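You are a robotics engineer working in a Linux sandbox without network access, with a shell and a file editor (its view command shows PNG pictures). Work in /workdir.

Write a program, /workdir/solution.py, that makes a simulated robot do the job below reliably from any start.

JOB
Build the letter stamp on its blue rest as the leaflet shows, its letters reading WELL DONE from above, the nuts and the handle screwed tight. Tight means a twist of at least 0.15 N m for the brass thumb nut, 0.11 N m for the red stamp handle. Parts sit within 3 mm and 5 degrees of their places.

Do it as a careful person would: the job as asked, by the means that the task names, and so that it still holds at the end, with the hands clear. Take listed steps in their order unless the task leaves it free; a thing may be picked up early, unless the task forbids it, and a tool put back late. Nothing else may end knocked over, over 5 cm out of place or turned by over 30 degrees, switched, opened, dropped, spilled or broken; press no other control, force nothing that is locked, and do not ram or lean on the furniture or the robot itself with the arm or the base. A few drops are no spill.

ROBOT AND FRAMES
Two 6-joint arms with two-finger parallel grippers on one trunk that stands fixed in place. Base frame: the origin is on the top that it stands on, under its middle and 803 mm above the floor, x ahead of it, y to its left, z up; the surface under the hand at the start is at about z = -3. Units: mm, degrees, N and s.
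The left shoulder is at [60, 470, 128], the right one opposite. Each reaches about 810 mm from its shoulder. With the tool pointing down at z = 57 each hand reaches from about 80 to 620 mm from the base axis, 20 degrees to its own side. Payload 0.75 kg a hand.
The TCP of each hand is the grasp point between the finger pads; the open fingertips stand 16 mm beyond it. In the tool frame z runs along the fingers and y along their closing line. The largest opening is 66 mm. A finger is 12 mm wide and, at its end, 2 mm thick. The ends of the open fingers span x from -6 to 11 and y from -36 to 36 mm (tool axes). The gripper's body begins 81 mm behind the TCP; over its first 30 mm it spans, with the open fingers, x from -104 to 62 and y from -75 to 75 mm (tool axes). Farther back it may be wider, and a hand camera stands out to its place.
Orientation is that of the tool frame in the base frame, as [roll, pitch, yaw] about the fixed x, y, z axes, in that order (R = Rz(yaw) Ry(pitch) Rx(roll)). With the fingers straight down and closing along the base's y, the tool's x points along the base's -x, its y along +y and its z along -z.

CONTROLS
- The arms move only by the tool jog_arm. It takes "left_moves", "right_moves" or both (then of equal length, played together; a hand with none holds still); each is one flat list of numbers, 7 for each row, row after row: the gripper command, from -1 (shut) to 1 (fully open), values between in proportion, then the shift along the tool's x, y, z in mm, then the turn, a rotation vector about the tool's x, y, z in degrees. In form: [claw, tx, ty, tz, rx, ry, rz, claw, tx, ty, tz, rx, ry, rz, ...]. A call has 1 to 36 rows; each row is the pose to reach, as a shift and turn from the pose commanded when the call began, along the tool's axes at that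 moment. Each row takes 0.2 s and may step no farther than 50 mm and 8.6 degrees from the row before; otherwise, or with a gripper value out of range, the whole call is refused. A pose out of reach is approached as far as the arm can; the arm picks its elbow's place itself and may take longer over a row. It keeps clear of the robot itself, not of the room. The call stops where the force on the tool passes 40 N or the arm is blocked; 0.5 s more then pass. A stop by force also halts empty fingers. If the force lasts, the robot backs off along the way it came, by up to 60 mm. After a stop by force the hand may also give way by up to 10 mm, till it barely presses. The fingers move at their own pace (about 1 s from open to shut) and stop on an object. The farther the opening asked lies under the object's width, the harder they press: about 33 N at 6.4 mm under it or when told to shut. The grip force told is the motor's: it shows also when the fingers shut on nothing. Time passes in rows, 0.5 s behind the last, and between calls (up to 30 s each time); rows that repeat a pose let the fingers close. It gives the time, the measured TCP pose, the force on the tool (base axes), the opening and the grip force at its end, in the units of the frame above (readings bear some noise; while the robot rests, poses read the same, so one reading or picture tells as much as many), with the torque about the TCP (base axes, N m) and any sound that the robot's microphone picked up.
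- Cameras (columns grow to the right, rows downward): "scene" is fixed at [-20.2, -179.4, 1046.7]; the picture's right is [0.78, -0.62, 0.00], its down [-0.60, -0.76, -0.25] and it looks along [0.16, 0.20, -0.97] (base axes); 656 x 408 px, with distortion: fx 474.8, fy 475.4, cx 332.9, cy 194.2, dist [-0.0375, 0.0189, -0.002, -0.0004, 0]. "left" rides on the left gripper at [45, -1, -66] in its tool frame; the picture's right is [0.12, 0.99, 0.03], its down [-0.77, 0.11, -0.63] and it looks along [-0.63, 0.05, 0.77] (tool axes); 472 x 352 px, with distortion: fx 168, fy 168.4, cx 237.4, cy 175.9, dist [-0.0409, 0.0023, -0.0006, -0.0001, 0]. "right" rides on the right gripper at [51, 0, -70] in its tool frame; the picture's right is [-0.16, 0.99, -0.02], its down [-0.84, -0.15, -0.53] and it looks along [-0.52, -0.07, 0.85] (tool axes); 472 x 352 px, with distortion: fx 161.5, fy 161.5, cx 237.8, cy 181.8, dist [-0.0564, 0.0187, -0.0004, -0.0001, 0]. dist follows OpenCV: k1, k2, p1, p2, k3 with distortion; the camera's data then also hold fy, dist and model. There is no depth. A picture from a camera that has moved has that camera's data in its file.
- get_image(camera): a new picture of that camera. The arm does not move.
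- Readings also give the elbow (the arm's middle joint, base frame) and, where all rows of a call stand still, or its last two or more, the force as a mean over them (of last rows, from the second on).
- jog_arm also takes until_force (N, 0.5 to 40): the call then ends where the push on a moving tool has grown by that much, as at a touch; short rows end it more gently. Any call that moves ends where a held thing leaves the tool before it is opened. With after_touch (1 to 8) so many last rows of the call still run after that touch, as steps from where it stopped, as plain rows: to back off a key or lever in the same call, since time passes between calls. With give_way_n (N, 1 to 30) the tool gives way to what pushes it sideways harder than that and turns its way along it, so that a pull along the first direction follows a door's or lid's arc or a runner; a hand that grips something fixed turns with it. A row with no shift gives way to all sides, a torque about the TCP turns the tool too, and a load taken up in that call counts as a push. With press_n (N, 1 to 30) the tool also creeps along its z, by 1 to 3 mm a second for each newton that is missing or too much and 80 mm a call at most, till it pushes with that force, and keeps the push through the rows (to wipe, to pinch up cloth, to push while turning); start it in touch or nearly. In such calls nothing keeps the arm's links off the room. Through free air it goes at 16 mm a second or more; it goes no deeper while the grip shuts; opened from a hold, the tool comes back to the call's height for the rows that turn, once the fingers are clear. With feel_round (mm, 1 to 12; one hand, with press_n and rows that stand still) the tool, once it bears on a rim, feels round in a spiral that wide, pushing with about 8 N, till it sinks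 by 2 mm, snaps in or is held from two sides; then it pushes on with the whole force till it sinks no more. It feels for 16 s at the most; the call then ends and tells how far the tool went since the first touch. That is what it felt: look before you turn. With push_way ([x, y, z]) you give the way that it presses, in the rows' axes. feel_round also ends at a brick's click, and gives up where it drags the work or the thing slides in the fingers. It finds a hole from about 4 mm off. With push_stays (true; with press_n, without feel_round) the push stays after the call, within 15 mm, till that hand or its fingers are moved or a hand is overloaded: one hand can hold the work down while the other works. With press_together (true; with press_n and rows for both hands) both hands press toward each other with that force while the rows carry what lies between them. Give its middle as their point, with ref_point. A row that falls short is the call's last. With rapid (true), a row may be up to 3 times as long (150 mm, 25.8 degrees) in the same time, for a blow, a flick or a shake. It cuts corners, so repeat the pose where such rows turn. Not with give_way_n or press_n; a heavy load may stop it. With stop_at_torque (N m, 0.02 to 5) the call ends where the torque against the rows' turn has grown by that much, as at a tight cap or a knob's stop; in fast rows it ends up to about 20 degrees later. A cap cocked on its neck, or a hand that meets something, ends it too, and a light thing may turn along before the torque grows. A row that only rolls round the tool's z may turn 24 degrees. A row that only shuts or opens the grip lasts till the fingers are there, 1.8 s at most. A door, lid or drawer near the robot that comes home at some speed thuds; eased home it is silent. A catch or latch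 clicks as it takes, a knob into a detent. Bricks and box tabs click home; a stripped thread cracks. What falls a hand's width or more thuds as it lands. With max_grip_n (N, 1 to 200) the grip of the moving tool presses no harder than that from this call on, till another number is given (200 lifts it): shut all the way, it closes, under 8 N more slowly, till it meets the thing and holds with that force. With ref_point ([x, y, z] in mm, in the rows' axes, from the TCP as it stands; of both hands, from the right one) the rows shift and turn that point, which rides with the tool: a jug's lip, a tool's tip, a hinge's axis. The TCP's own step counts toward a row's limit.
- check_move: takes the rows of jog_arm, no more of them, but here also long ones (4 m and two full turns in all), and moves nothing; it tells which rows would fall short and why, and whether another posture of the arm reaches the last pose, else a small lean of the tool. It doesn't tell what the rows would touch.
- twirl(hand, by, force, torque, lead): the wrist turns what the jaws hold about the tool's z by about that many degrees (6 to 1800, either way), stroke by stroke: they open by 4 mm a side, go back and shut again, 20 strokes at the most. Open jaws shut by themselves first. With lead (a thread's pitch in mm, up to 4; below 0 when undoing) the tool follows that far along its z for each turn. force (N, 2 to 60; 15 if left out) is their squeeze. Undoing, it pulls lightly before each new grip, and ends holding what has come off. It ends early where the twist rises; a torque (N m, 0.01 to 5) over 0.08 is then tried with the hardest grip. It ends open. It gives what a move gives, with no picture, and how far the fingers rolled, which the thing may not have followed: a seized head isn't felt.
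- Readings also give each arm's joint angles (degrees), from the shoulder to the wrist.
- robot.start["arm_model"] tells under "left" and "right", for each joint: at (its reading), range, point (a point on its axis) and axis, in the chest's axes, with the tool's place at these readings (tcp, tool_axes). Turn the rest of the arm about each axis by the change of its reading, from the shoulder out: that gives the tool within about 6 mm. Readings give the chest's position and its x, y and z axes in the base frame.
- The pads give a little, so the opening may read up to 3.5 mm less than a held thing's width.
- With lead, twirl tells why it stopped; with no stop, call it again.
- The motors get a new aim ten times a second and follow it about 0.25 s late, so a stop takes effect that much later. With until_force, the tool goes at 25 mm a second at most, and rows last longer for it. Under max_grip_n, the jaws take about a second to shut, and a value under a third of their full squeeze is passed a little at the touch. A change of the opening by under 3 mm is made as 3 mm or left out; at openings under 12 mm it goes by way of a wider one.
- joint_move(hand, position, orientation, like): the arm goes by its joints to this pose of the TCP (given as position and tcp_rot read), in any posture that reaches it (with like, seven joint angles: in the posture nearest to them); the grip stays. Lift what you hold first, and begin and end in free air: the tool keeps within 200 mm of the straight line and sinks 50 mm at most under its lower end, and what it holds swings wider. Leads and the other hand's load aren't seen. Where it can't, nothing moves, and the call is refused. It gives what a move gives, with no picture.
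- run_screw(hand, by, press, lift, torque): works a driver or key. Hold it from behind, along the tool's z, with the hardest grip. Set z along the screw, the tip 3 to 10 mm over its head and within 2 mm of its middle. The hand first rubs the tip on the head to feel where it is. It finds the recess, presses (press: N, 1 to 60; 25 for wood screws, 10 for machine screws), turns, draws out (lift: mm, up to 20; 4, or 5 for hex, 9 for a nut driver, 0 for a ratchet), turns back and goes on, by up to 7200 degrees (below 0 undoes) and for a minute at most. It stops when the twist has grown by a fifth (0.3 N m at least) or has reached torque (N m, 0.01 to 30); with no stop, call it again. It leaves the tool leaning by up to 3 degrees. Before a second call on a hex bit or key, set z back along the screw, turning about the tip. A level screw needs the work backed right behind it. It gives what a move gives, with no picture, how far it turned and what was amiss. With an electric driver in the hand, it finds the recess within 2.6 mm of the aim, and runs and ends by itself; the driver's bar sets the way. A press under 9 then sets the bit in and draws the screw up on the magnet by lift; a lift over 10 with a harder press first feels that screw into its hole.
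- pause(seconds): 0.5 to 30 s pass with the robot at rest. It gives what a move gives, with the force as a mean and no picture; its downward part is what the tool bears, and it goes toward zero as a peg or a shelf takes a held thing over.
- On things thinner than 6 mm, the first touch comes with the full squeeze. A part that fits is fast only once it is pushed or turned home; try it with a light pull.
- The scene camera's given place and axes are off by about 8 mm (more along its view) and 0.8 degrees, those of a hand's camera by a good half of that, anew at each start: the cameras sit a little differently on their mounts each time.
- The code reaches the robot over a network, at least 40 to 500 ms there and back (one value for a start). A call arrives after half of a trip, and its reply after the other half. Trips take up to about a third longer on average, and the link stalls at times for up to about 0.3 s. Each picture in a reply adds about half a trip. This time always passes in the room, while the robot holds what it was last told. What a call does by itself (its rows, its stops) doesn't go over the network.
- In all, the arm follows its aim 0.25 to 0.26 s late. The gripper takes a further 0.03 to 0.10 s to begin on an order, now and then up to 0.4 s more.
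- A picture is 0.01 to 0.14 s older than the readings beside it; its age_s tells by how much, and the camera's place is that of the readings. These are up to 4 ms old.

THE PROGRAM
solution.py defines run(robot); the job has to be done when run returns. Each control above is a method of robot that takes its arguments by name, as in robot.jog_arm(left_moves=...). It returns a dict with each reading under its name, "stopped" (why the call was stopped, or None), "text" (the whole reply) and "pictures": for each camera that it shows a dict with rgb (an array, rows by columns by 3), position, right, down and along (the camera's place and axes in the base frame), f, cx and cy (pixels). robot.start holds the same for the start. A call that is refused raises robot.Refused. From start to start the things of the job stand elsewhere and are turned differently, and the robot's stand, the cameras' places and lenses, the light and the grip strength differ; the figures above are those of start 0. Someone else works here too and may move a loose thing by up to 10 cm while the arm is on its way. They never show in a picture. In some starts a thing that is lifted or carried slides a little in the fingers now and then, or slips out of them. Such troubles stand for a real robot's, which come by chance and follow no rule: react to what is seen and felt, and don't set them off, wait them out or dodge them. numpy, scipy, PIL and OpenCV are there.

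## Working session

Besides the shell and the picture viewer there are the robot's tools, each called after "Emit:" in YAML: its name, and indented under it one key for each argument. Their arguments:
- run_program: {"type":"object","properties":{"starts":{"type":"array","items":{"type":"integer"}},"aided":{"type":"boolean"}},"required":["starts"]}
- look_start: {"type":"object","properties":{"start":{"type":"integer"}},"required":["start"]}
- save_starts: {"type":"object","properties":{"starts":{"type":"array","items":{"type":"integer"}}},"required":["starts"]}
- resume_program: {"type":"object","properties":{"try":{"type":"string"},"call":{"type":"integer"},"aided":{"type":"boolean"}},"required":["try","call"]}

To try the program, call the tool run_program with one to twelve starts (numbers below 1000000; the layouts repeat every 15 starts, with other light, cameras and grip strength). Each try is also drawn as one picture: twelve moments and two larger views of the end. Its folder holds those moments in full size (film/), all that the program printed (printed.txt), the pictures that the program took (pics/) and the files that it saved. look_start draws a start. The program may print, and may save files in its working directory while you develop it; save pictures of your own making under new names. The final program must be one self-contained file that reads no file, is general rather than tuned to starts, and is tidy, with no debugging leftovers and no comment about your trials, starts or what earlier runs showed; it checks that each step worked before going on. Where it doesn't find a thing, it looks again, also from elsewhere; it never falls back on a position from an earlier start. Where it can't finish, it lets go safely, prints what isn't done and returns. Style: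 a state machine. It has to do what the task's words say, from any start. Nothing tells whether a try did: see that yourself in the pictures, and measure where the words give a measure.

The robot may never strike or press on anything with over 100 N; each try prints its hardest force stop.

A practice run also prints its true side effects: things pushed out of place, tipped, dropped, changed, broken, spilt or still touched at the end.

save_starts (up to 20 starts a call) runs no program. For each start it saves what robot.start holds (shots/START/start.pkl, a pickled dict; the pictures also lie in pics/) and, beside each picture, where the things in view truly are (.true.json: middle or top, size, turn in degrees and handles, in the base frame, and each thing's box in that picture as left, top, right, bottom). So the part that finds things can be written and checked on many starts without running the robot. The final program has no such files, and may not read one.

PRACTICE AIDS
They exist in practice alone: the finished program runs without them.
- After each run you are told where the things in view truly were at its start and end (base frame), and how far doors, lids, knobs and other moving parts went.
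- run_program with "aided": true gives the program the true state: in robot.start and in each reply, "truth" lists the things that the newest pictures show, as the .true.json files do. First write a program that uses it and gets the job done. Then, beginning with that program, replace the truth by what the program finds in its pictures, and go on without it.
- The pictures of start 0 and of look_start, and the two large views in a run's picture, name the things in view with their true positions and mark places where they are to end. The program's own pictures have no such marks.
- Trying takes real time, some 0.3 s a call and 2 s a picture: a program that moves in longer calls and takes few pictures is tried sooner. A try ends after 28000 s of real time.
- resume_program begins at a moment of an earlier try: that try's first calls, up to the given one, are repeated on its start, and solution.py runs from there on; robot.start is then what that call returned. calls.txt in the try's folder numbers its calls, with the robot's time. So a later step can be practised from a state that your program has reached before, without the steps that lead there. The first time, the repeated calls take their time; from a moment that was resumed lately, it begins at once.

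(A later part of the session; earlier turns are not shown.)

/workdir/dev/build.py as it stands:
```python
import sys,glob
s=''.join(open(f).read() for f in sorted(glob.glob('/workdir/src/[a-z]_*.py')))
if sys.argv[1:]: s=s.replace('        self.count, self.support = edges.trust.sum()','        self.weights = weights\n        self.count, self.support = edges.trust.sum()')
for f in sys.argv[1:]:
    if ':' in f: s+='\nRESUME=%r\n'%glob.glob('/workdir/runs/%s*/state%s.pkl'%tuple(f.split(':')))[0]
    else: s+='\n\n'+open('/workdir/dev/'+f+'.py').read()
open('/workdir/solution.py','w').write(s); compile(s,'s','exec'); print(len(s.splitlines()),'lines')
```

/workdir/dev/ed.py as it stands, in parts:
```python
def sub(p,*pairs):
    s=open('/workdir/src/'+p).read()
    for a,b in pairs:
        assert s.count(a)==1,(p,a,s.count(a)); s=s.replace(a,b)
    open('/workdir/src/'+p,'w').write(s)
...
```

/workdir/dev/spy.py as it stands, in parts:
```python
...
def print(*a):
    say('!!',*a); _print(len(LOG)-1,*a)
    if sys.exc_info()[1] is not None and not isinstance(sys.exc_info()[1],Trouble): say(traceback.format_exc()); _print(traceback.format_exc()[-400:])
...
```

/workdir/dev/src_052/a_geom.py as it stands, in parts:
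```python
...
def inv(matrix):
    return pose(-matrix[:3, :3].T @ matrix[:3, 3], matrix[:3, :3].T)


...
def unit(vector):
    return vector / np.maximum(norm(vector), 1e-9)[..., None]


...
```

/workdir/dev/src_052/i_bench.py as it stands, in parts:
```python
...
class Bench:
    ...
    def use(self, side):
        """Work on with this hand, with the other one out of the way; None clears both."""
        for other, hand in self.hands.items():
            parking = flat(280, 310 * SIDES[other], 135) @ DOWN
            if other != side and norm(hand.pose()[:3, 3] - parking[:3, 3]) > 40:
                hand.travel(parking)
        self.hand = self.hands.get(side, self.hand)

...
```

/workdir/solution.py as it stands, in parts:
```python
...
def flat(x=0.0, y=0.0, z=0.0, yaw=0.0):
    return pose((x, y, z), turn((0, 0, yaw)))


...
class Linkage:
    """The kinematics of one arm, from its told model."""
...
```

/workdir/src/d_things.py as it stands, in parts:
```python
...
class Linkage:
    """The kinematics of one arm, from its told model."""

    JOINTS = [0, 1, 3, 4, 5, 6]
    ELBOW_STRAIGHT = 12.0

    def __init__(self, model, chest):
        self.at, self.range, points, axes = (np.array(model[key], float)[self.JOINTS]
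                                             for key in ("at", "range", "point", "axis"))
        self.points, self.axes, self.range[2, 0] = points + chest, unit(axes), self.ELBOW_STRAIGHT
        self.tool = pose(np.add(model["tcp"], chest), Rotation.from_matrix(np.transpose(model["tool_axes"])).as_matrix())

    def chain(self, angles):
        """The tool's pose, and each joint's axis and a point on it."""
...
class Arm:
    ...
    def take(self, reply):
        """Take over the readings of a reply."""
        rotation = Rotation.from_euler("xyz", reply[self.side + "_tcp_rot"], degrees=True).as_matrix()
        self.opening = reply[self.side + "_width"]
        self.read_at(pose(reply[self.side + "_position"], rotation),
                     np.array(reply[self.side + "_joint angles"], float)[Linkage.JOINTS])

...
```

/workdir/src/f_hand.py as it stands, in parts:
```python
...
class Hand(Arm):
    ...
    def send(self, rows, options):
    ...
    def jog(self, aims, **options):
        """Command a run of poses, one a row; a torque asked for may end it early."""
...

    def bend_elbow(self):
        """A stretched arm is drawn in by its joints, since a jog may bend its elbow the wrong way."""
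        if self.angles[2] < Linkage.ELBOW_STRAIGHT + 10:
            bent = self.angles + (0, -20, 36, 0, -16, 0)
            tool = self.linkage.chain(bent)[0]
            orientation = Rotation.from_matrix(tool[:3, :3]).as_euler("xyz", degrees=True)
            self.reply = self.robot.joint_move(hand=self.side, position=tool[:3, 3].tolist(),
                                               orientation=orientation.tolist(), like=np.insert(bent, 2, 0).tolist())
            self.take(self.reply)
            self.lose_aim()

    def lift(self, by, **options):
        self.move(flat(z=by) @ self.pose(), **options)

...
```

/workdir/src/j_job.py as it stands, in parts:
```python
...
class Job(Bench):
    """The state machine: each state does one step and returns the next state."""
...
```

Emit:
run_program:
  starts: [92,9]
  aided: true

```text
start 92: the program ran to its end; ended at 6 s after 2 calls; force stops 0; side effects: none; picture: runs/056_start92/film.png
truly, at the start (base frame, mm): blue stamp rest middle [155.0, -11.0, 9.0], turned -80.0 degrees; white letter frame middle [108.0, -255.0, 33.0], turned 86.0 degrees; red letter block middle [132.0, 178.0, 19.0], turned -93.0 degrees; yellow letter block middle [82.0, 289.0, 19.0], turned 89.0 degrees; green letter block middle [86.0, 139.0, 19.0], turned -4.0 degrees; green letter block middle [131.0, 216.0, 19.0], turned -94.0 degrees; blue letter block middle [129.0, 291.0, 19.0], turned 92.0 degrees; orange letter block middle [130.0, 253.0, 19.0], turned -83.0 degrees; purple letter block middle [84.0, 214.0, 19.0], turned -87.0 degrees; yellow letter block middle [133.0, 141.0, 19.0], turned 179.0 degrees; brown back plate middle [194.0, -262.0, 23.0], turned 82.0 degrees; brass thumb nut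 middle [52.0, -195.0, 12.0], turned -77.0 degrees; brass thumb nut middle [46.0, -321.0, 12.0], turned 143.0 degrees; red stamp handle middle [48.0, -251.0, 26.0], turned 4.0 degrees; letter stamp leaflet middle [543.0, 44.0, 129.0], turned -80.0 degrees; pink letter block middle [85.0, 177.0, 19.0], turned -88.0 degrees
truly, at the end (base frame, mm): blue stamp rest middle [155.0, -11.0, 9.0], turned -80.0 degrees; white letter frame middle [108.0, -255.0, 33.0], turned 86.0 degrees; red letter block middle [132.0, 178.0, 19.0], turned -93.0 degrees; yellow letter block middle [82.0, 289.0, 19.0], turned 89.0 degrees; green letter block middle [86.0, 139.0, 19.0], turned -4.0 degrees; green letter block middle [131.0, 216.0, 19.0], turned -94.0 degrees; blue letter block middle [129.0, 291.0, 19.0], turned 92.0 degrees; orange letter block middle [130.0, 253.0, 19.0], turned -83.0 degrees; purple letter block middle [84.0, 214.0, 19.0], turned -87.0 degrees; yellow letter block middle [133.0, 141.0, 19.0], turned 179.0 degrees; brown back plate middle [194.0, -262.0, 23.0], turned 82.0 degrees; brass thumb nut middle [52.0, -195.0, 12.0], turned -77.0 degrees; brass thumb nut middle [46.0, -321.0, 12.0], turned 143.0 degrees; red stamp handle middle [48.0, -251.0, 26.0], turned 4.0 degrees; letter stamp leaflet middle [543.0, 44.0, 129.0], turned -80.0 degrees; blank white sheet middle [273.0, 325.0, -2.0], its own corners [[187.0, 420.0, 1.0], [212.0, 212.0, 2.0], [359.0, 229.0, -2.0], [334.0, 438.0, -2.0]], 100% lying open
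[ 64.6  55.1   2.    0.2 125.2  64.5] [284.   4. 214.] None 1.6
[ 29.1  -9.   79.4  -0.  110.6  29. ] [314.7 328.4 334.5] None 0.0
EXC stopped in row 16 (right hand): the arm was blocked; the commanded pose is now the measured one
[ 61.9  55.3   3.6   0.1 124.7  62.1] [307.   -6.8 205.1]
[ 29.1  -9.   79.4  -0.  110.6  29. ] [314.7 328.4 334.5]

start 9: the program ran to its end; ended at 9 s after 3 calls; force stops 0; side effects: none; picture: runs/056_start9/film.png
truly, at the start (base frame, mm): blue stamp rest middle [170.0, -49.0, 10.0], turned -92.0 degrees; white letter frame middle [82.0, -245.0, 35.0], turned 80.0 degrees; red letter block middle [161.0, 95.0, 20.0], turned 178.0 degrees; yellow letter block middle [111.0, 248.0, 20.0], turned 91.0 degrees; green letter block middle [159.0, 248.0, 20.0], turned 91.0 degrees; green letter block middle [160.0, 171.0, 20.0], turned -94.0 degrees; blue letter block middle [112.0, 171.0, 20.0], turned 84.0 degrees; orange letter block middle [160.0, 210.0, 20.0], turned -175.0 degrees; purple letter block middle [113.0, 94.0, 20.0], turned 91.0 degrees; yellow letter block middle [161.0, 133.0, 20.0], turned 6.0 degrees; brown back plate middle [168.0, -261.0, 25.0], turned 78.0 degrees; brass thumb nut middle [20.0, -173.0, 13.0], turned 138.0 degrees; brass thumb nut middle [-5.0, -286.0, 13.0], turned -5.0 degrees; red stamp handle middle [8.0, -229.0, 28.0], turned -96.0 degrees; letter stamp leaflet middle [542.0, 33.0, 122.0], turned -97.0 degrees; blank white sheet middle [306.0, 307.0, -1.0], its own corners [[230.0, 411.0, 2.0], [234.0, 201.0, 3.0], [382.0, 203.0, -1.0], [378.0, 413.0, -1.0]], 100% lying open
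truly, at the end (base frame, mm): blue stamp rest middle [170.0, -49.0, 10.0], turned -92.0 degrees; white letter frame middle [82.0, -245.0, 35.0], turned 80.0 degrees; red letter block middle [161.0, 95.0, 20.0], turned 178.0 degrees; yellow letter block middle [111.0, 248.0, 20.0], turned 91.0 degrees; green letter block middle [159.0, 248.0, 20.0], turned 91.0 degrees; green letter block middle [160.0, 171.0, 20.0], turned -94.0 degrees; blue letter block middle [112.0, 171.0, 20.0], turned 84.0 degrees; orange letter block middle [160.0, 210.0, 20.0], turned -175.0 degrees; purple letter block middle [113.0, 94.0, 20.0], turned 91.0 degrees; yellow letter block middle [161.0, 133.0, 20.0], turned 6.0 degrees; brown back plate middle [168.0, -261.0, 25.0], turned 78.0 degrees; brass thumb nut middle [20.0, -173.0, 13.0], turned 138.0 degrees; brass thumb nut middle [-5.0, -286.0, 13.0], turned -5.0 degrees; red stamp handle middle [8.0, -229.0, 28.0], turned -96.0 degrees; blank white sheet middle [306.0, 307.0, -1.0], its own corners [[230.0, 411.0, 2.0], [234.0, 201.0, 3.0], [382.0, 203.0, -1.0], [378.0, 413.0, -1.0]], 100% lying open; stamped sheet middle [299.0, -366.0, -1.0], its own corners [[207.0, -255.0, 2.0], [191.0, -467.0, -1.0], [395.0, -480.0, 3.0], [407.0, -266.0, -1.0]], 100% lying open
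[56.5 29.8 53.5  0.1 99.4 56.5] [329.6 -61.6 194.4] None 1.7
[ 37.3  -3.9  74.2  -0.1 110.6  37.1] [313.7 277.5 332.7] None 0.0
[ 36.2 -14.  122.5  -0.3  71.3  35.8] [ 279.1 -311.2  138.8]
[ 35.9 -13.1 122.6   0.3  70.8  35.6] [279.5 310.  133.7]
```

```bash
cd /workdir && cat runs/052_start94/printed.txt; wc -l runs/052_start94/calls.txt; ls runs/052_start94/pics | wc -l; cat dev/pp.py; cat src/g_find.py
```

```text
nut: stopped in row 23 (right hand): the held thing left the tool; the commanded pose is now the measured one
nut: the nut is nowhere to be seen
nut: the nut is nowhere to be seen
nut: the nut is nowhere to be seen
nut: the nut is nowhere to be seen
nut: it is no longer where it lay
nut: it is no longer where it lay
nut: it is no longer where it lay
Not done: nut, handle.
1230 runs/052_start94/calls.txt
1024
# pp.py run from to [half zoom cols]: the program's own pictures, cropped round the fingers
import sys,glob,json,cv2,numpy as np
d=glob.glob('/workdir/runs/%s*'%sys.argv[1])[0]; F=sorted(glob.glob(d+'/pics/*.png'),key=lambda f:int(f.split('/')[-1].split('_')[0]))
F=[f for f in F if not f.split('/')[-1].startswith('000')]
calls=[l.split() for l in open(d+'/calls.txt') if 'get_image' in l]
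a,b=int(sys.argv[2]),int(sys.argv[3]); ims=[]
for f,c in zip(F,calls):
    if a<=int(c[0])<=b:
        p=json.load(open(f[:-3]+'json'))
        if len(sys.argv)<5: print(c[0],c[1],f.split('_')[-1][0],np.round(p['position']),end=' | '); continue
        h,z,cols=int(sys.argv[4]),float(sys.argv[5]),int(sys.argv[6]); im=cv2.imread(f)[max(150-h,0):150+h,235-h:235+h].astype(float)
        im=cv2.resize((255*np.clip(im/np.percentile(im,99),0,1)**.75).astype(np.uint8),None,fx=z,fy=z,interpolation=cv2.INTER_CUBIC); cv2.putText(im,c[0]+' z%d'%p['position'][2],(3,13),0,.45,(255,255,255),1); ims.append(im)
if ims:
    while len(ims)%cols: ims.append(0*ims[0])
    cv2.imwrite('/workdir/v/a.png',np.vstack([np.hstack(ims[i:i+cols]) for i in range(0,len(ims),cols)]))
print(len(F),len(calls))


# ----------------------------------------------------------------- finding

GREY = np.float32([0.3, 0.5, 0.2])


def by_score(guess):
    return guess[0]


def chroma(rgb):
    """Colours as complex numbers: the angle is the hue, the length the saturation."""
    return rgb @ np.exp(1j * np.radians([0, 120, 240])) / (np.maximum(rgb.max(-1), 0) + 8)


def likeness(rgb, colour):
    """From 0 to 1: how like a colour, given as hue and saturation, these values are."""
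    hue, saturation = colour
    off = chroma(rgb) * np.exp(-1j * np.radians(hue)) - saturation
    glare = 0.7 * (rgb[..., 1] > 235)
    return np.maximum((1 + (off.real / (0.1 + 0.4 * saturation)) ** 2 + (off.imag / 0.17) ** 2) ** -2, glare)


def face_values(view, part, placed, points):
    """The picture at a grid of points on the top of a part at this pose."""
    points = np.insert(points, 2, part.shape.middle[2], axis=-1) * part.size()
    return view.picture.sample(view.picture.project(apply(inv(view.camera()) @ placed, points)))


def read_letter(view, block, placed):
    """How well the likeliest letter matches the top of a block, that letter, and its turn."""
    ticks = np.arange(-20, 21) / 2
    face = face_values(view, block, placed, np.dstack(np.meshgrid(ticks, ticks))) @ GREY
    matches = []
    for letter, quarters in itertools.product(STROKES, range(4)):
        sheet = np.rot90(cv2.GaussianBlur(np.float32(glyph(letter)), None, 12)[60:-60:10, 60:-60:10], -quarters)
        match = cv2.matchTemplate(face, sheet * (-1 if letter in DARK_LETTERS else 1), cv2.TM_CCOEFF_NORMED)
        matches.append((match.max(), letter, 90 * quarters % (180 if letter in "ON" else 360)))
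    return max(matches)


def shows_nut_top(view, nut, placed):
    """Whether a plain face with a dark hole is there; a nut that has strayed may show its ringed underside instead."""
    rings = np.arange(4.6, 8.7, 0.8)[:, None, None] * polygon(2, sides=24)
    face, hole = (np.log(np.maximum(face_values(view, nut, placed, rings * size) @ GREY, 0) + 10) for size in (1, 0.3))
    ringed = np.diff(face, 2, axis=0).std() > 0.0135 * view.picture.faint and nut.hint is not None
    return face.std() < 0.2 and face.mean() - np.percentile(hole, 20) > 0.2 and not ringed


class Chart:
    """A picture laid flat on a level plane, with holes and the borders of a part's colour marked in it."""

    WAYS = 16

    def __init__(self, view, part, middle, reach):
        self.view, self.part, self.middle = view, part, np.array(middle, float)
        self.grain = 2.0 if part.large else 0.75
        self.margin = int((part.shape.radius + 10) / self.grain)
        self.cells = int(reach / self.grain)
        spots = apply(inv(view.camera()), self.grid(self.cells + self.margin))
        pixels = view.picture.project(spots)
        self.rgb = cv2.GaussianBlur(view.picture.sample(pixels), None, 0.6)
        seen = (view.picture.sample(pixels, view.clear()) > 0.5) & view.picture.inside(pixels) & (spots[..., 2] > 20)
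        like, shade = np.float32(likeness(self.rgb, part.colour)), np.log(np.maximum(self.rgb, 0) + 20)

        def moved(image, way):
            return np.roll(image, -np.rint([way.real, way.imag]).astype(int), (0, 1))

        def differs(first, second):
            change = np.square(first - second).sum(2)
            return change / (change + 0.06)

        dip = ndimage.maximum_filter(ndimage.black_tophat(shade.mean(2), 11), 3) ** 2
        self.holes = np.where(seen, dip / (dip + 0.1), np.float32(0.2))
        self.borders = []
        for way in np.exp(2j * np.pi * np.arange(self.WAYS) / self.WAYS):
            border = differs(shade, moved(shade, 4 * way)) * (1 - 0.6 * differs(moved(shade, 1.5j * way), moved(shade, -1.5j * way)))
            self.borders.append(np.where(seen & moved(seen, 4 * way), like * border, np.float32(0.08)))

    def grid(self, cells):
        ticks = np.arange(-cells, cells + 1) * self.grain
        x, y = np.meshgrid(ticks, ticks, indexing="ij")
        return np.dstack([x, y, 0 * x]) + self.middle

    def shifted(self, placed, cell):
        return flat(*np.subtract(cell, self.cells) * self.grain) @ placed

    def cover(self, placed, size=1.0):
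        """The cells that the part covers at this pose; and the eye and the cells in the part's axes."""
        size *= self.part.scale()
        eye, plane = (apply(inv(placed), points) / size for points in (self.view.camera()[:3, 3], self.grid(self.margin)))
        return self.part.shape.hides(eye, (2 * plane - eye).reshape(-1, 3)).reshape(plane.shape[:2]), eye, plane

    def match(self, placed, size):
        """How well the part's outline and holes fit, for each shift of it from this upright pose."""
        mask, _, plane = self.cover(placed, size)
        depth = ndimage.distance_transform_edt(mask)
        inward = np.gradient(ndimage.gaussian_filter(np.float32(mask), 1.5))
        ring = np.argwhere((depth > 1.9) & (depth < 2.9))
        ring = ring[np.argsort(np.arctan2(*(ring - ring.mean(0)).T))][::1 + len(ring) // 90]
        size, sides = 2 * self.cells + 1, ([], [], [], [])
        for i, j in ring:
            way = np.degrees(np.arctan2(-inward[1][i, j], -inward[0][i, j]))
            sides[round((way - yaw_of(placed)) / 90) % 4].append(self.borders[round(way / 360 * self.WAYS)][i:i + size, j:j + size])
        score = np.mean([np.log(sum(side) / len(side) + 1e-3) for side in sides if side], axis=0)
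        for hole in self.part.shape.holes:
            i, j = np.unravel_index(norm(plane - hole).argmin(), mask.shape)
            score += np.log(self.holes[i:i + size, j:j + size] + 0.2) / len(self.part.shape.holes) / 2
        return np.exp(score)

    def upright(self, floor):
        """The likeliest poses of the part standing on the floor, each with its score."""
        poses = [flat(*self.middle[:2], floor, yaw) for yaw in range(0, self.part.period, 5 if self.part.large else 15)]
        scores = np.max([[self.match(placed, size) for placed in poses] for size in self.part.sizes], axis=0)
        best = scores.max(0)
        peaks = np.argwhere(best == ndimage.maximum_filter(best, 11))
        peaks = sorted(map(tuple, peaks), key=lambda peak: -best[peak])[:6]
        return [(best[i, j], self.shifted(poses[scores[:, i, j].argmax()], (i, j))) for i, j in peaks]

    def fallen(self):
        """The poses, at any tilt, that best cover the patch of the part's colour in the middle, each with its score."""
        part, middle = self.part, self.cells + self.margin
        core, ground = np.s_[middle - 12:middle + 13, middle - 12:middle + 13], np.median(self.rgb, axis=(0, 1))
        brighter = np.clip(6 * (self.rgb.max(2) / (ground.max() + 1) - 1.1), 0, 1)
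        like = (likeness(self.rgb, part.colour) * np.maximum(brighter, 1 - likeness(ground, part.colour) / 2))[core]
        if np.percentile(like, 75) < 0.25:
            return []
        body = chroma(np.median(self.rgb[core][like >= np.percentile(like, 65)], axis=0))

        def alike(rgb):
            off = (chroma(rgb) - body) * np.exp(-1j * np.angle(body))
            return 1 / (1 + ((off.real / 0.17) ** 2 + (off.imag / 0.1) ** 2) ** 2)

        patch = ndimage.grey_closing(alike(self.rgb) * np.maximum(brighter, 1 - 2 * alike(ground)), 5)

        def guess(placed):
            mask, eye, plane = self.cover(placed)
            sole = abs(eye + (plane - eye) * eye[2] / (eye[2] - plane[..., 2:])).max(2) < part.sole / 2 * (eye[2] < 0)
            inside = mask & ~sole
            around = ndimage.maximum_filter(mask, 9) & ~inside
            scores = cv2.matchTemplate(np.float32(patch), np.float32(inside / inside.sum() - around / around.sum()), cv2.TM_CCORR)
            return scores.max(), self.shifted(placed, np.unravel_index(scores.argmax(), scores.shape))

        found = []
        for tilt in part.tilts:
            guesses = [guess(flat(*self.middle, yaw) @ leaning(tilt) @ flat(*-part.shape.middle / 2, spin))
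                       for yaw in range(0, 360, 15) for spin in range(0, part.period, 45)]
            found += sorted(guesses, key=by_score)[-6:]
        return [(score, placed) for score, placed in found if score > 0.56]
```

```bash
cd /workdir && cat > dev/xl.py <<'E'

def run(robot):
    np.set_printoptions(suppress=True)
    job = Job(robot)
    h=job.hands['right']
    def show(t):
        r=h.reply
        print(t, r['right_joint angles'], h.read[:3,3].round(1), r['stopped'], r['clock'], [k for k in r if not k.startswith(('left','right_','chest','clock','text','pic','truth','stopped'))])
    def out():
        pts=h.linkage.chain(h.angles)[2]
        return inv(h.read)[:3,:3]@unit(pts[4]-pts[1])
    def go(d,n=4):
        rows=[np.r_[1,out()*d*(i+1)/n,0,0,0] for i in range(n)]
        h.send(rows+rows[-1:],{}); show('go %g'%d)
    show('start')
    for d in (1,2,4,-4,-2,-1,-1,-2,-4,-10): go(d)
    if h.reply['right_joint angles'][3]<10:
        for d in (17,15,-40): go(d)
    if h.reply['right_joint angles'][3]<10:
        h.reply=robot.joint_move(hand='right',position=[280,-310,220],orientation=[180,0,180],like=[36,-13,0,110,0,80,36]); h.take(h.reply); show('jm'); print(h.reply['text'][-400:])
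E
python dev/build.py xl
```

```text
1960 lines
```

Emit:
run_program:
  starts: [92]
  aided: true

```text
start 92: the program ran to its end; ended at 23 s after 14 calls; force stops 0; side effects: none; picture: runs/057_start92/film.png
truly, at the start (base frame, mm): blue stamp rest middle [155.0, -11.0, 9.0], turned -80.0 degrees; white letter frame middle [108.0, -255.0, 33.0], turned 86.0 degrees; red letter block middle [132.0, 178.0, 19.0], turned -93.0 degrees; yellow letter block middle [82.0, 289.0, 19.0], turned 89.0 degrees; green letter block middle [86.0, 139.0, 19.0], turned -4.0 degrees; green letter block middle [131.0, 216.0, 19.0], turned -94.0 degrees; blue letter block middle [129.0, 291.0, 19.0], turned 92.0 degrees; orange letter block middle [130.0, 253.0, 19.0], turned -83.0 degrees; purple letter block middle [84.0, 214.0, 19.0], turned -87.0 degrees; yellow letter block middle [133.0, 141.0, 19.0], turned 179.0 degrees; brown back plate middle [194.0, -262.0, 23.0], turned 82.0 degrees; brass thumb nut middle [52.0, -195.0, 12.0], turned -77.0 degrees; brass thumb nut middle [46.0, -321.0, 12.0], turned 143.0 degrees; red stamp handle middle [48.0, -251.0, 26.0], turned 4.0 degrees; letter stamp leaflet middle [543.0, 44.0, 129.0], turned -80.0 degrees; pink letter block middle [85.0, 177.0, 19.0], turned -88.0 degrees
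truly, at the end (base frame, mm): blue stamp rest middle [155.0, -11.0, 9.0], turned -80.0 degrees; white letter frame middle [108.0, -255.0, 33.0], turned 86.0 degrees; red letter block middle [132.0, 178.0, 19.0], turned -93.0 degrees; yellow letter block middle [82.0, 289.0, 19.0], turned 89.0 degrees; green letter block middle [86.0, 139.0, 19.0], turned -4.0 degrees; green letter block middle [131.0, 216.0, 19.0], turned -94.0 degrees; blue letter block middle [129.0, 291.0, 19.0], turned 92.0 degrees; orange letter block middle [130.0, 253.0, 19.0], turned -83.0 degrees; purple letter block middle [84.0, 214.0, 19.0], turned -87.0 degrees; yellow letter block middle [133.0, 141.0, 19.0], turned 179.0 degrees; brown back plate middle [194.0, -262.0, 23.0], turned 82.0 degrees; brass thumb nut middle [52.0, -195.0, 12.0], turned -77.0 degrees; brass thumb nut middle [46.0, -321.0, 12.0], turned 143.0 degrees; red stamp handle middle [48.0, -251.0, 26.0], turned 4.0 degrees; letter stamp leaflet middle [543.0, 44.0, 129.0], turned -80.0 degrees; blank white sheet middle [273.0, 325.0, -2.0], its own corners [[187.0, 420.0, 1.0], [212.0, 212.0, 2.0], [359.0, 229.0, -2.0], [334.0, 438.0, -2.0]], 100% lying open
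, 10.3, 0.1, 118.8, 64.5] [289.2  14.2 199.9] None 1.8 ["right joints allow a turn about the tool's z of"]
go 2 [64.6, 52.7, 0.0, 10.2, 0.1, 118.9, 64.5] [289.2  14.2 199.9] None 3.3 ['right hand out of reach, approached as far as the arm can', "right joints allow a turn about the tool's z of"]
go 4 [64.6, 52.7, 0.0, 10.2, 0.1, 118.9, 64.5] [289.2  14.2 199.9] None 5.1 ["right joints allow a turn about the tool's z of"]
go -4 [64.6, 52.8, 0.0, 7.8, 0.1, 120.2, 64.5] [288.5  12.5 210. ] None 6.9 ["right joints allow a turn about the tool's z of"]
go -2 [64.6, 55.6, 0.0, 2.1, 0.1, 123.0, 64.5] [287.7  11.  209.4] None 8.6 ["right joints allow a turn about the tool's z of"]
go -1 [64.6, 55.6, 0.0, 2.1, 0.1, 123.1, 64.5] [287.7  10.9 209.4] None 10.4 ["right joints allow a turn about the tool's z of"]
go -1 [64.6, 55.5, 0.0, 2.1, 0.1, 123.0, 64.5] [287.7  10.9 209.4] None 12.2 ["right joints allow a turn about the tool's z of"]
go -2 [64.6, 55.5, 0.0, 2.2, 0.1, 123.1, 64.5] [287.5  10.6 209.5] None 13.9 ['right hand out of reach, approached as far as the arm can', "right joints allow a turn about the tool's z of"]
go -4 [64.6, 55.6, 0.0, 2.1, 0.1, 123.3, 64.5] [287.2  10.1 209.3] None 15.4 ['right hand out of reach, approached as far as the arm can', "right joints allow a turn about the tool's z of"]
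go -10 [64.6, 55.4, 0.0, 2.8, 0.2, 123.2, 64.5] [287.1  10.2 207.5] None 16.6 ['right hand out of reach, approached as far as the arm can', "right joints allow a turn about the tool's z of"]
go 17 [64.6, 53.3, 0.0, 9.5, 0.2, 119.6, 64.5] [288.3  13.2 197.5] None 17.7 ['right hand out of reach, approached as far as the arm can', "right joints allow a turn about the tool's z of"]
go 15 [64.6, 53.2, 0.0, 9.8, 0.2, 119.5, 64.5] [288.5  13.  196.4] None 18.7 ['right hand out of reach, approached as far as the arm can', "right joints allow a turn about the tool's z of"]
go -40 [64.6, 55.9, 0.0, 2.1, 0.2, 124.6, 64.5] [285.6   6.7 206.3] None 20.4 ["right joints allow a turn about the tool's z of"]
jm [41.8, 51.0, 0.0, 1.1, 0.2, 127.1, 42.3] [ 440.  -129.6  255.4] None 22.5 []
[71.0, 464.1, 433.8]
right_position: [440.0, -129.6, 255.4]
right_tcp_rot: [179.3, 0.6, 179.5]
right_ft_force: [-4.5, -3.8, -5.5]
right_moment: [-0.12, 0.08, -0.04]
right_width: 65.9
right_grasp_force: 0.1
right_joint angles: [41.8, 51.0, 0.0, 1.1, 0.2, 127.1, 42.3]
right_elbow: [262.1, -289.9, 270.9]
chest position: [0.1, 0.0, 127.7]
chest axes: [[1.0, 0.0, 0.0], [0.0, 1.0, 0.0], [0.0, 0.0, 1.0]]
```

```bash
cd /workdir && cat > dev/xl.py <<'E'

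def run(robot):
    np.set_printoptions(suppress=True)
    job = Job(robot)
    h=job.hands['right']
    def show(t):
        r=h.reply
        print(t, r['right_joint angles'][1::2], h.read[:3,3].round(1), r['stopped'], r['clock'], any('out of' in k for k in r))
    def go(d,n=4):
        try:
            h.jog([h.linkage.chain(h.angles+np.array(d)*min(i+1,n)/n)[0] for i in range(n+1)])
        except Exception as e: print(e)
        show('go %s'%(d,))
    show('start')
    for d in ((0,-9,25,0,6,0),(0,-20,30,0,-32,0)): go(d)
    try:
        job.use(None)
    except Exception as e:
        print('EXC', e)
    show('end')
E
python dev/build.py xl
```

```text
1960 lines
```

Emit:
run_program:
  starts: [92]
  aided: true

```text
start 92: the program ran to its end; ended at 11 s after 4 calls; force stops 0; side effects: none; picture: runs/058_start92/film.png
truly, at the start (base frame, mm): blue stamp rest middle [155.0, -11.0, 9.0], turned -80.0 degrees; white letter frame middle [108.0, -255.0, 33.0], turned 86.0 degrees; red letter block middle [132.0, 178.0, 19.0], turned -93.0 degrees; yellow letter block middle [82.0, 289.0, 19.0], turned 89.0 degrees; green letter block middle [86.0, 139.0, 19.0], turned -4.0 degrees; green letter block middle [131.0, 216.0, 19.0], turned -94.0 degrees; blue letter block middle [129.0, 291.0, 19.0], turned 92.0 degrees; orange letter block middle [130.0, 253.0, 19.0], turned -83.0 degrees; purple letter block middle [84.0, 214.0, 19.0], turned -87.0 degrees; yellow letter block middle [133.0, 141.0, 19.0], turned 179.0 degrees; brown back plate middle [194.0, -262.0, 23.0], turned 82.0 degrees; brass thumb nut middle [52.0, -195.0, 12.0], turned -77.0 degrees; brass thumb nut middle [46.0, -321.0, 12.0], turned 143.0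 degrees; red stamp handle middle [48.0, -251.0, 26.0], turned 4.0 degrees; letter stamp leaflet middle [543.0, 44.0, 129.0], turned -80.0 degrees; pink letter block middle [85.0, 177.0, 19.0], turned -88.0 degrees
truly, at the end (base frame, mm): blue stamp rest middle [155.0, -11.0, 9.0], turned -80.0 degrees; white letter frame middle [108.0, -255.0, 33.0], turned 86.0 degrees; red letter block middle [132.0, 178.0, 19.0], turned -93.0 degrees; yellow letter block middle [82.0, 289.0, 19.0], turned 89.0 degrees; green letter block middle [86.0, 139.0, 19.0], turned -4.0 degrees; green letter block middle [131.0, 216.0, 19.0], turned -94.0 degrees; blue letter block middle [129.0, 291.0, 19.0], turned 92.0 degrees; orange letter block middle [130.0, 253.0, 19.0], turned -83.0 degrees; purple letter block middle [84.0, 214.0, 19.0], turned -87.0 degrees; yellow letter block middle [133.0, 141.0, 19.0], turned 179.0 degrees; brown back plate middle [194.0, -262.0, 23.0], turned 82.0 degrees; brass thumb nut middle [52.0, -195.0, 12.0], turned -77.0 degrees; brass thumb nut middle [46.0, -321.0, 12.0], turned 143.0 degrees; red stamp handle middle [48.0, -251.0, 26.0], turned 4.0 degrees; blank white sheet middle [273.0, 325.0, -2.0], its own corners [[187.0, 420.0, 1.0], [212.0, 212.0, 2.0], [359.0, 229.0, -2.0], [334.0, 438.0, -2.0]], 100% lying open; stamped sheet middle [336.0, -346.0, -2.0], its own corners [[233.0, -245.0, 1.0], [239.0, -457.0, -2.0], [443.0, -449.0, 2.0], [432.0, -235.0, -2.0]], 100% lying open
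start [52.3, 9.2, 119.4] [288.7  13.  208. ] None 0.0 False
go (0, -9, 25, 0, 6, 0) [45.0, 35.1, 124.5] [259.1 -48.  167.9] None 1.8 False
go (0, -20, 30, 0, -32, 0) [27.3, 65.0, 93.0] [260.5 -43.  156.6] None 3.5 False
end [-12.8, 122.4, 70.6] [ 281.7 -309.9  133.2] None 7.1 False
```

```bash
cd /workdir && python - <<'E'
exec(open('/workdir/dev/ed.py').read())
s=open('src/f_hand.py').read()
a=s.index('    def bend_elbow(self):'); b=s.index('    def lift(self')
s=s[:a]+'''    def bend_elbow(self):
        """Tip the hand of a stretched arm toward its shoulder; just drawn in, the elbow may give the wrong way."""
        if self.angles[2] < Linkage.ELBOW_STRAIGHT + 5:
            way = np.array([0, -9, 25, 0, self.linkage.range[4, 1] - 1 - self.angles[4], 0])
            self.jog([self.linkage.chain(self.angles + share * way)[0] for share in np.linspace(0, 1, 2 + int(way.sum() / 7))])

'''+s[b:]
open('src/f_hand.py','w').write(s)
E
cat > dev/xl.py <<'E'

def run(robot):
    np.set_printoptions(suppress=True)
    job = Job(robot)
    h=job.hands['right']
    def show(t):
        r=h.reply
        print(t, r['right_joint angles'][1::2], h.read[:3,3].round(1), r['stopped'], r['clock'], any('out of' in k for k in r))
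    show('start')
    if WORST:
        try: h.jog([flat(-2,-4)@h.aim]*4)
        except Exception as e: print(e)
        show('worst')
    try:
        h.bend_elbow(); show('bent')
        job.use('left')
    except Exception as e:
        print('EXC', e)
    show('end')
E
python dev/build.py xl; echo 'WORST=1' >> solution.py
```

```text
1954 lines
```

Emit:
run_program:
  starts: [92]
  aided: true

```text
start 92: the program ran to its end; ended at 7 s after 3 calls; force stops 0; side effects: none; picture: runs/059_start92/film.png
truly, at the start (base frame, mm): blue stamp rest middle [155.0, -11.0, 9.0], turned -80.0 degrees; white letter frame middle [108.0, -255.0, 33.0], turned 86.0 degrees; red letter block middle [132.0, 178.0, 19.0], turned -93.0 degrees; yellow letter block middle [82.0, 289.0, 19.0], turned 89.0 degrees; green letter block middle [86.0, 139.0, 19.0], turned -4.0 degrees; green letter block middle [131.0, 216.0, 19.0], turned -94.0 degrees; blue letter block middle [129.0, 291.0, 19.0], turned 92.0 degrees; orange letter block middle [130.0, 253.0, 19.0], turned -83.0 degrees; purple letter block middle [84.0, 214.0, 19.0], turned -87.0 degrees; yellow letter block middle [133.0, 141.0, 19.0], turned 179.0 degrees; brown back plate middle [194.0, -262.0, 23.0], turned 82.0 degrees; brass thumb nut middle [52.0, -195.0, 12.0], turned -77.0 degrees; brass thumb nut middle [46.0, -321.0, 12.0], turned 143.0 degrees; red stamp handle middle [48.0, -251.0, 26.0], turned 4.0 degrees; letter stamp leaflet middle [543.0, 44.0, 129.0], turned -80.0 degrees; pink letter block middle [85.0, 177.0, 19.0], turned -88.0 degrees
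truly, at the end (base frame, mm): blue stamp rest middle [155.0, -11.0, 9.0], turned -80.0 degrees; white letter frame middle [108.0, -255.0, 33.0], turned 86.0 degrees; red letter block middle [132.0, 178.0, 19.0], turned -93.0 degrees; yellow letter block middle [82.0, 289.0, 19.0], turned 89.0 degrees; green letter block middle [86.0, 139.0, 19.0], turned -4.0 degrees; green letter block middle [131.0, 216.0, 19.0], turned -94.0 degrees; blue letter block middle [129.0, 291.0, 19.0], turned 92.0 degrees; orange letter block middle [130.0, 253.0, 19.0], turned -83.0 degrees; purple letter block middle [84.0, 214.0, 19.0], turned -87.0 degrees; yellow letter block middle [133.0, 141.0, 19.0], turned 179.0 degrees; brown back plate middle [194.0, -262.0, 23.0], turned 82.0 degrees; brass thumb nut middle [52.0, -195.0, 12.0], turned -77.0 degrees; brass thumb nut middle [46.0, -321.0, 12.0], turned 143.0 degrees; red stamp handle middle [48.0, -251.0, 26.0], turned 4.0 degrees; stamped sheet middle [336.0, -346.0, -2.0], its own corners [[233.0, -245.0, 1.0], [239.0, -457.0, -2.0], [443.0, -449.0, 2.0], [432.0, -235.0, -2.0]], 100% lying open; stamp parts board middle [123.0, -256.0, 7.0], turned -94.0 degrees
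start [52.3, 9.2, 119.4] [288.7  13.  208. ] None 0.0 False
worst [55.4, 2.1, 123.4] [287.2   9.7 211.2] None 1.5 False
bent [48.7, 26.7, 125.0] [267.8 -31.1 169.8] None 3.1 False
end [-13.0, 122.6, 70.5] [ 281.1 -310.5  133.1] None 6.7 False
```

```bash
cd /workdir && echo 'WORST=0' >> solution.py
```

```text
(no output)
```

Emit:
run_program:
  starts: [92,16]
  aided: true

```text
start 92: the program ran to its end; ended at 5 s after 2 calls; force stops 0; side effects: none; picture: runs/060_start92/film.png
truly, at the start (base frame, mm): blue stamp rest middle [155.0, -11.0, 9.0], turned -80.0 degrees; white letter frame middle [108.0, -255.0, 33.0], turned 86.0 degrees; red letter block middle [132.0, 178.0, 19.0], turned -93.0 degrees; yellow letter block middle [82.0, 289.0, 19.0], turned 89.0 degrees; green letter block middle [86.0, 139.0, 19.0], turned -4.0 degrees; green letter block middle [131.0, 216.0, 19.0], turned -94.0 degrees; blue letter block middle [129.0, 291.0, 19.0], turned 92.0 degrees; orange letter block middle [130.0, 253.0, 19.0], turned -83.0 degrees; purple letter block middle [84.0, 214.0, 19.0], turned -87.0 degrees; yellow letter block middle [133.0, 141.0, 19.0], turned 179.0 degrees; brown back plate middle [194.0, -262.0, 23.0], turned 82.0 degrees; brass thumb nut middle [52.0, -195.0, 12.0], turned -77.0 degrees; brass thumb nut middle [46.0, -321.0, 12.0], turned 143.0 degrees; red stamp handle middle [48.0, -251.0, 26.0], turned 4.0 degrees; letter stamp leaflet middle [543.0, 44.0, 129.0], turned -80.0 degrees; pink letter block middle [85.0, 177.0, 19.0], turned -88.0 degrees
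truly, at the end (base frame, mm): blue stamp rest middle [155.0, -11.0, 9.0], turned -80.0 degrees; white letter frame middle [108.0, -255.0, 33.0], turned 86.0 degrees; red letter block middle [132.0, 178.0, 19.0], turned -93.0 degrees; yellow letter block middle [82.0, 289.0, 19.0], turned 89.0 degrees; green letter block middle [86.0, 139.0, 19.0], turned -4.0 degrees; green letter block middle [131.0, 216.0, 19.0], turned -94.0 degrees; blue letter block middle [129.0, 291.0, 19.0], turned 92.0 degrees; orange letter block middle [130.0, 253.0, 19.0], turned -83.0 degrees; purple letter block middle [84.0, 214.0, 19.0], turned -87.0 degrees; yellow letter block middle [133.0, 141.0, 19.0], turned 179.0 degrees; brown back plate middle [194.0, -262.0, 23.0], turned 82.0 degrees; brass thumb nut middle [52.0, -195.0, 12.0], turned -77.0 degrees; brass thumb nut middle [46.0, -321.0, 12.0], turned 143.0 degrees; red stamp handle middle [48.0, -251.0, 26.0], turned 4.0 degrees; stamped sheet middle [336.0, -346.0, -2.0], its own corners [[233.0, -245.0, 1.0], [239.0, -457.0, -2.0], [443.0, -449.0, 2.0], [432.0, -235.0, -2.0]], 100% lying open; stamp parts board middle [123.0, -256.0, 7.0], turned -94.0 degrees
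start [52.3, 9.2, 119.4] [288.7  13.  208. ] None 0.0 False
bent [45.2, 34.4, 124.5] [259.2 -45.9 169. ] None 1.7 False
end [-13.1, 122.7, 70.5] [ 280.  -309.4  133.2] None 5.3 False

start 16: the program ran to its end; ended at 5 s after 2 calls; force stops 0; side effects: none; picture: runs/060_start16/film.png
truly, at the start (base frame, mm): blue stamp rest middle [217.0, -26.0, 7.0], turned -96.0 degrees; white letter frame middle [77.0, -248.0, 33.0], turned 101.0 degrees; red letter block middle [88.0, 172.0, 18.0], turned 8.0 degrees; yellow letter block middle [85.0, 210.0, 18.0], turned 95.0 degrees; green letter block middle [37.0, 206.0, 18.0], turned 95.0 degrees; green letter block middle [82.0, 249.0, 18.0], turned -173.0 degrees; blue letter block middle [78.0, 288.0, 18.0], turned 95.0 degrees; orange letter block middle [30.0, 283.0, 18.0], turned 95.0 degrees; purple letter block middle [92.0, 133.0, 18.0], turned 179.0 degrees; yellow letter block middle [43.0, 129.0, 18.0], turned 178.0 degrees; brown back plate middle [156.0, -233.0, 22.0], turned 101.0 degrees; brass thumb nut middle [5.0, -203.0, 10.0], turned 5.0 degrees; brass thumb nut middle [27.0, -317.0, 10.0], turned 67.0 degrees; red stamp handle middle [21.0, -272.0, 25.0], turned 81.0 degrees; red ink pad lid middle [446.0, 346.0, 9.0], turned to -0.0 degrees (shut 0.0, open 178.0); red ink pad middle [446.0, 345.0, 2.0], turned -86.0 degrees
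truly, at the end (base frame, mm): blue stamp rest middle [217.0, -26.0, 7.0], turned -96.0 degrees; white letter frame middle [77.0, -248.0, 33.0], turned 101.0 degrees; red letter block middle [88.0, 172.0, 18.0], turned 8.0 degrees; yellow letter block middle [85.0, 210.0, 18.0], turned 95.0 degrees; green letter block middle [37.0, 206.0, 18.0], turned 95.0 degrees; green letter block middle [82.0, 249.0, 18.0], turned -173.0 degrees; blue letter block middle [78.0, 288.0, 18.0], turned 95.0 degrees; orange letter block middle [30.0, 283.0, 18.0], turned 95.0 degrees; purple letter block middle [92.0, 133.0, 18.0], turned 179.0 degrees; yellow letter block middle [43.0, 129.0, 18.0], turned 178.0 degrees; brown back plate middle [156.0, -233.0, 22.0], turned 101.0 degrees; brass thumb nut middle [5.0, -203.0, 10.0], turned 5.0 degrees; brass thumb nut middle [27.0, -317.0, 10.0], turned 67.0 degrees; red stamp handle middle [21.0, -272.0, 25.0], turned 81.0 degrees; stamped sheet middle [347.0, -344.0, -3.0], its own corners [[244.0, -243.0, -1.0], [250.0, -456.0, -3.0], [454.0, -448.0, 0.0], [443.0, -233.0, -3.0]], 100% lying open; stamp parts board middle [92.0, -245.0, 5.0], turned -79.0 degrees
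truly, parts that move: red ink pad lid turns from 0 (shut) to 178 (open) degrees: -0 at the start, -0 to -0 on the way, -0 at the end
start [50.1, 13.8, 117.0] [288.8  13.  207.5] None 0.0 False
bent [43.6, 39.0, 124.3] [256.5 -57.4 164.8] None 1.7 False
end [-13.1, 122.7, 70.6] [ 279.9 -310.2  133.1] None 5.2 False
```

```bash
cd /workdir && python - <<'E'
exec(open('/workdir/dev/ed.py').read())
sub('d_things.py',('ELBOW_STRAIGHT = 12.0','ELBOW_STRAIGHT = 15.0'))
sub('f_hand.py',('Linkage.ELBOW_STRAIGHT + 5','Linkage.ELBOW_STRAIGHT + 2'))
E
python dev/pp.py 052_start94 480 640; echo; python dev/pp.py 052_start94 1080 1230; ls runs/052_start94/film
```

```text
481 881.1 r [134.  51. 160.] | 483 886.0 r [138. -16. 194.] | 485 888.5 r [189. -16. 195.] | 487 892.3 r [ 248. -248.  196.] | 489 895.9 r [254. -16. 195.] | 491 899.1 r [137.  21. 160.] | 494 909.0 l [ 80. 202. 196.] | 496 912.0 l [ -2. 272. 163.] | 498 915.5 l [ 17. 255. 162.] | 500 919.6 l [ -5. 204. 198.] | 502 922.6 l [ 60. 272. 162.] | 504 926.3 l [104. 289. 161.] | 506 930.1 l [ 92. 259. 162.] | 508 935.1 l [164. 205. 196.] | 510 938.0 l [ 93. 275. 162.] | 512 943.7 l [248. 205. 195.] | 514 946.9 l [339. 312. 160.] | 516 951.6 l [155. 330. 160.] | 518 956.5 l [347. 223. 159.] | 521 965.4 r [  75. -117.  196.] | 523 968.2 r [  88. -198.  195.] | 525 971.0 r [   2. -197.  196.] | 527 973.7 r [ -63. -191.  163.] | 529 978.7 r [115. -73. 159.] | 531 983.5 r [  25. -225.  162.] | 533 987.8 r [ 123. -249.  160.] | 535 991.7 r [ 157. -243.  160.] | 537 995.4 r [ 178. -237.  159.] | 539 999.9 r [  41. -224.  161.] | 541 1005.2 r [ 172. -198.  194.] | 543 1008.4 r [  60. -265.  161.] | 545 1014.7 r [109.  33. 194.] | 547 1017.5 r [144. 108. 160.] | 549 1022.7 r [108.  91. 158.] | 550 1022.9 r [108.  91. 158.] | 552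 1026.3 r [110. -39. 160.] | 554 1031.2 r [148.  33. 195.] | 556 1034.2 r [146. 123. 159.] | 558 1039.5 r [199.  34. 194.] | 560 1043.3 r [ 256. -199.  194.] | 562 1046.9 r [264.  34. 193.] | 565 1054.1 l [ 86. 253. 197.] | 567 1056.7 l [ 31. 232. 163.] | 569 1061.8 l [  8. 206. 163.] | 570 1061.9 l [  8. 206. 163.] | 572 1065.4 l [ 95. 274. 163.] | 574 1070.6 l [ -0. 251. 197.] | 576 1073.8 l [101. 355. 162.] | 578 1078.8 l [ 33. 163. 164.] | 580 1084.5 l [170. 252. 196.] | 582 1087.3 l [105. 192. 162.] | 584 1091.0 l [104. 226. 162.] | 586 1096.5 l [256. 252. 196.] | 588 1099.5 l [355. 279. 162.] | 590 1103.7 l [348. 364. 162.] | 595 1114.9 r [  75. -119.  195.] | 597 1117.7 r [  87. -198.  195.] | 599 1120.5 r [   2. -196.  197.] | 601 1123.3 r [ -64. -190.  164.] | 603 1128.3 r [116. -75. 160.] | 605 1133.0 r [ 154. -244.  159.] | 607 1137.7 r [  26. -222.  162.] | 609 1141.6 r [  63. -265.  161.] | 611 1145.4 r [ 109. -257.  160.] | 613 1150.4 r [ 173. -199.  194.] | 615 1153.6 r [  60. -266.  162.] | 617 1158.0 r [ 180. -241.  160.] | 619 1162.7 r [  46. -224.  161.] | 621 1168.6 r [110.  34. 195.] | 623 1171.4 r [145. 109. 160.] | 625 1176.3 r [149.  33. 194.] | 627 1178.9 r [199.  33. 193.] | 629 1182.7 r [ 256. -199.  194.] | 631 1186.3 r [264.  34. 194.] | 634 1193.3 l [ 87. 252. 197.] | 636 1196.2 l [ 29. 233. 163.] | 638 1200.3 l [ 95. 259. 162.] | 640 1204.8 l [ 36. 162. 162.] | 509 509

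1080 2143.0 r [248.  10. 193.] | 1083 2149.6 l [242. 230. 196.] | 1085 2152.7 l [339. 250. 161.] | 1087 2156.3 l [339. 228. 161.] | 1089 2163.3 l [-14. 229. 198.] | 1091 2166.1 l [ -6. 309. 163.] | 1093 2170.8 l [ 18. 142. 163.] | 1096 2179.6 r [ 157. -221.  193.] | 1098 2182.2 r [ 157. -183.  159.] | 1100 2187.2 r [  72. -220.  194.] | 1102 2190.0 r [ 136. -182.  159.] | 1104 2195.3 r [ 241. -222.  193.] | 1106 2199.1 r [ -13. -220.  195.] | 1108 2202.1 r [  79. -282.  160.] | 1110 2206.3 r [  89. -192.  159.] | 1112 2212.4 r [114.  50. 194.] | 1114 2215.0 r [ 99. -17. 194.] | 1117 2223.0 l [ 28. 113. 164.] | 1120 2233.1 r [139. -17. 195.] | 1123 2240.9 l [ 24. 183. 164.] | 1126 2250.6 r [104. -98. 160.] | 1128 2255.2 r [134.  52. 160.] | 1130 2260.3 r [189. -16. 194.] | 1133 2267.7 l [164. 204. 197.] | 1135 2270.7 l [ 93. 275. 162.] | 1137 2274.4 l [108. 291. 162.] | 1139 2277.9 l [ 97. 286. 162.] | 1141 2282.9 l [ 79. 204. 197.] | 1143 2285.7 l [ 16. 255. 164.] | 1145 2289.0 l [-10. 274. 164.] | 1147 2292.8 l [ 11. 271. 163.] | 1150 2302.8 r [254. -16. 194.] | 1152 2306.0 r [136.  20. 159.] | 1155 2315.6 l [250. 205. 196.] | 1157 2318.6 l [347. 223. 160.] | 1159 2322.9 l [341. 310. 160.] | 1161 2329.7 l [ -6. 204. 199.] | 1163 2332.8 l [ 60. 274. 163.] | 1166 2341.5 r [ 166. -249.  196.] | 1168 2344.1 r [ 164. -210.  160.] | 1170 2347.8 r [ 139. -209.  160.] | 1172 2352.9 r [  80. -247.  195.] | 1174 2355.5 r [  33. -275.  160.] | 1176 2361.2 r [ 249. -249.  195.] | 1178 2364.6 r [ 118. -128.  160.] | 1180 2369.6 r [ 141. -127.  162.] | 1181 2369.8 r [ 141. -127.  162.] | 1183 2374.0 r [ 132. -139.   98.] | 1187 2380.7 r [ 113. -116.  195.] | 1189 2383.7 r [ 99. -17. 195.] | 1191 2386.1 r [140. -16. 195.] | 1193 2389.1 r [ 110. -122.  160.] | 1195 2395.5 r [ 20.  61.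 161.] | 1197 2402.3 r [ 151. -196.  160.] | 1199 2407.6 r [134.  52. 160.] | 1201 2412.2 r [105. -97. 160.] | 1203 2417.3 r [190. -18. 195.] | 1205 2421.1 r [  80. -247.  195.] | 1207 2423.7 r [  32. -274.  161.] | 1209 2429.2 r [ 164. -249.  196.] | 1211 2431.7 r [ 163. -212.  160.] | 1213 2435.4 r [ 139. -209.  160.] | 1215 2441.2 r [255. -16. 194.] | 1217 2444.4 r [138.  20. 159.] | 1219 2451.5 r [  -6. -245.  195.] | 1221 2454.5 r [  96. -307.  160.] | 1223 2458.3 r [  55. -314.  160.] | 1225 2463.4 r [  86. -331.  162.] | 1226 2463.5 r [  86. -331.  162.] | 1228 2467.6 r [  74. -341.  107.] | 509 509
00_0s.png
01_57s.png
02_105s.png
03_234s.png
04_369s.png
05_582s.png
06_796s.png
07_988s.png
08_1224s.png
09_1677s.png
10_2068s.png
11_2475s.png
```

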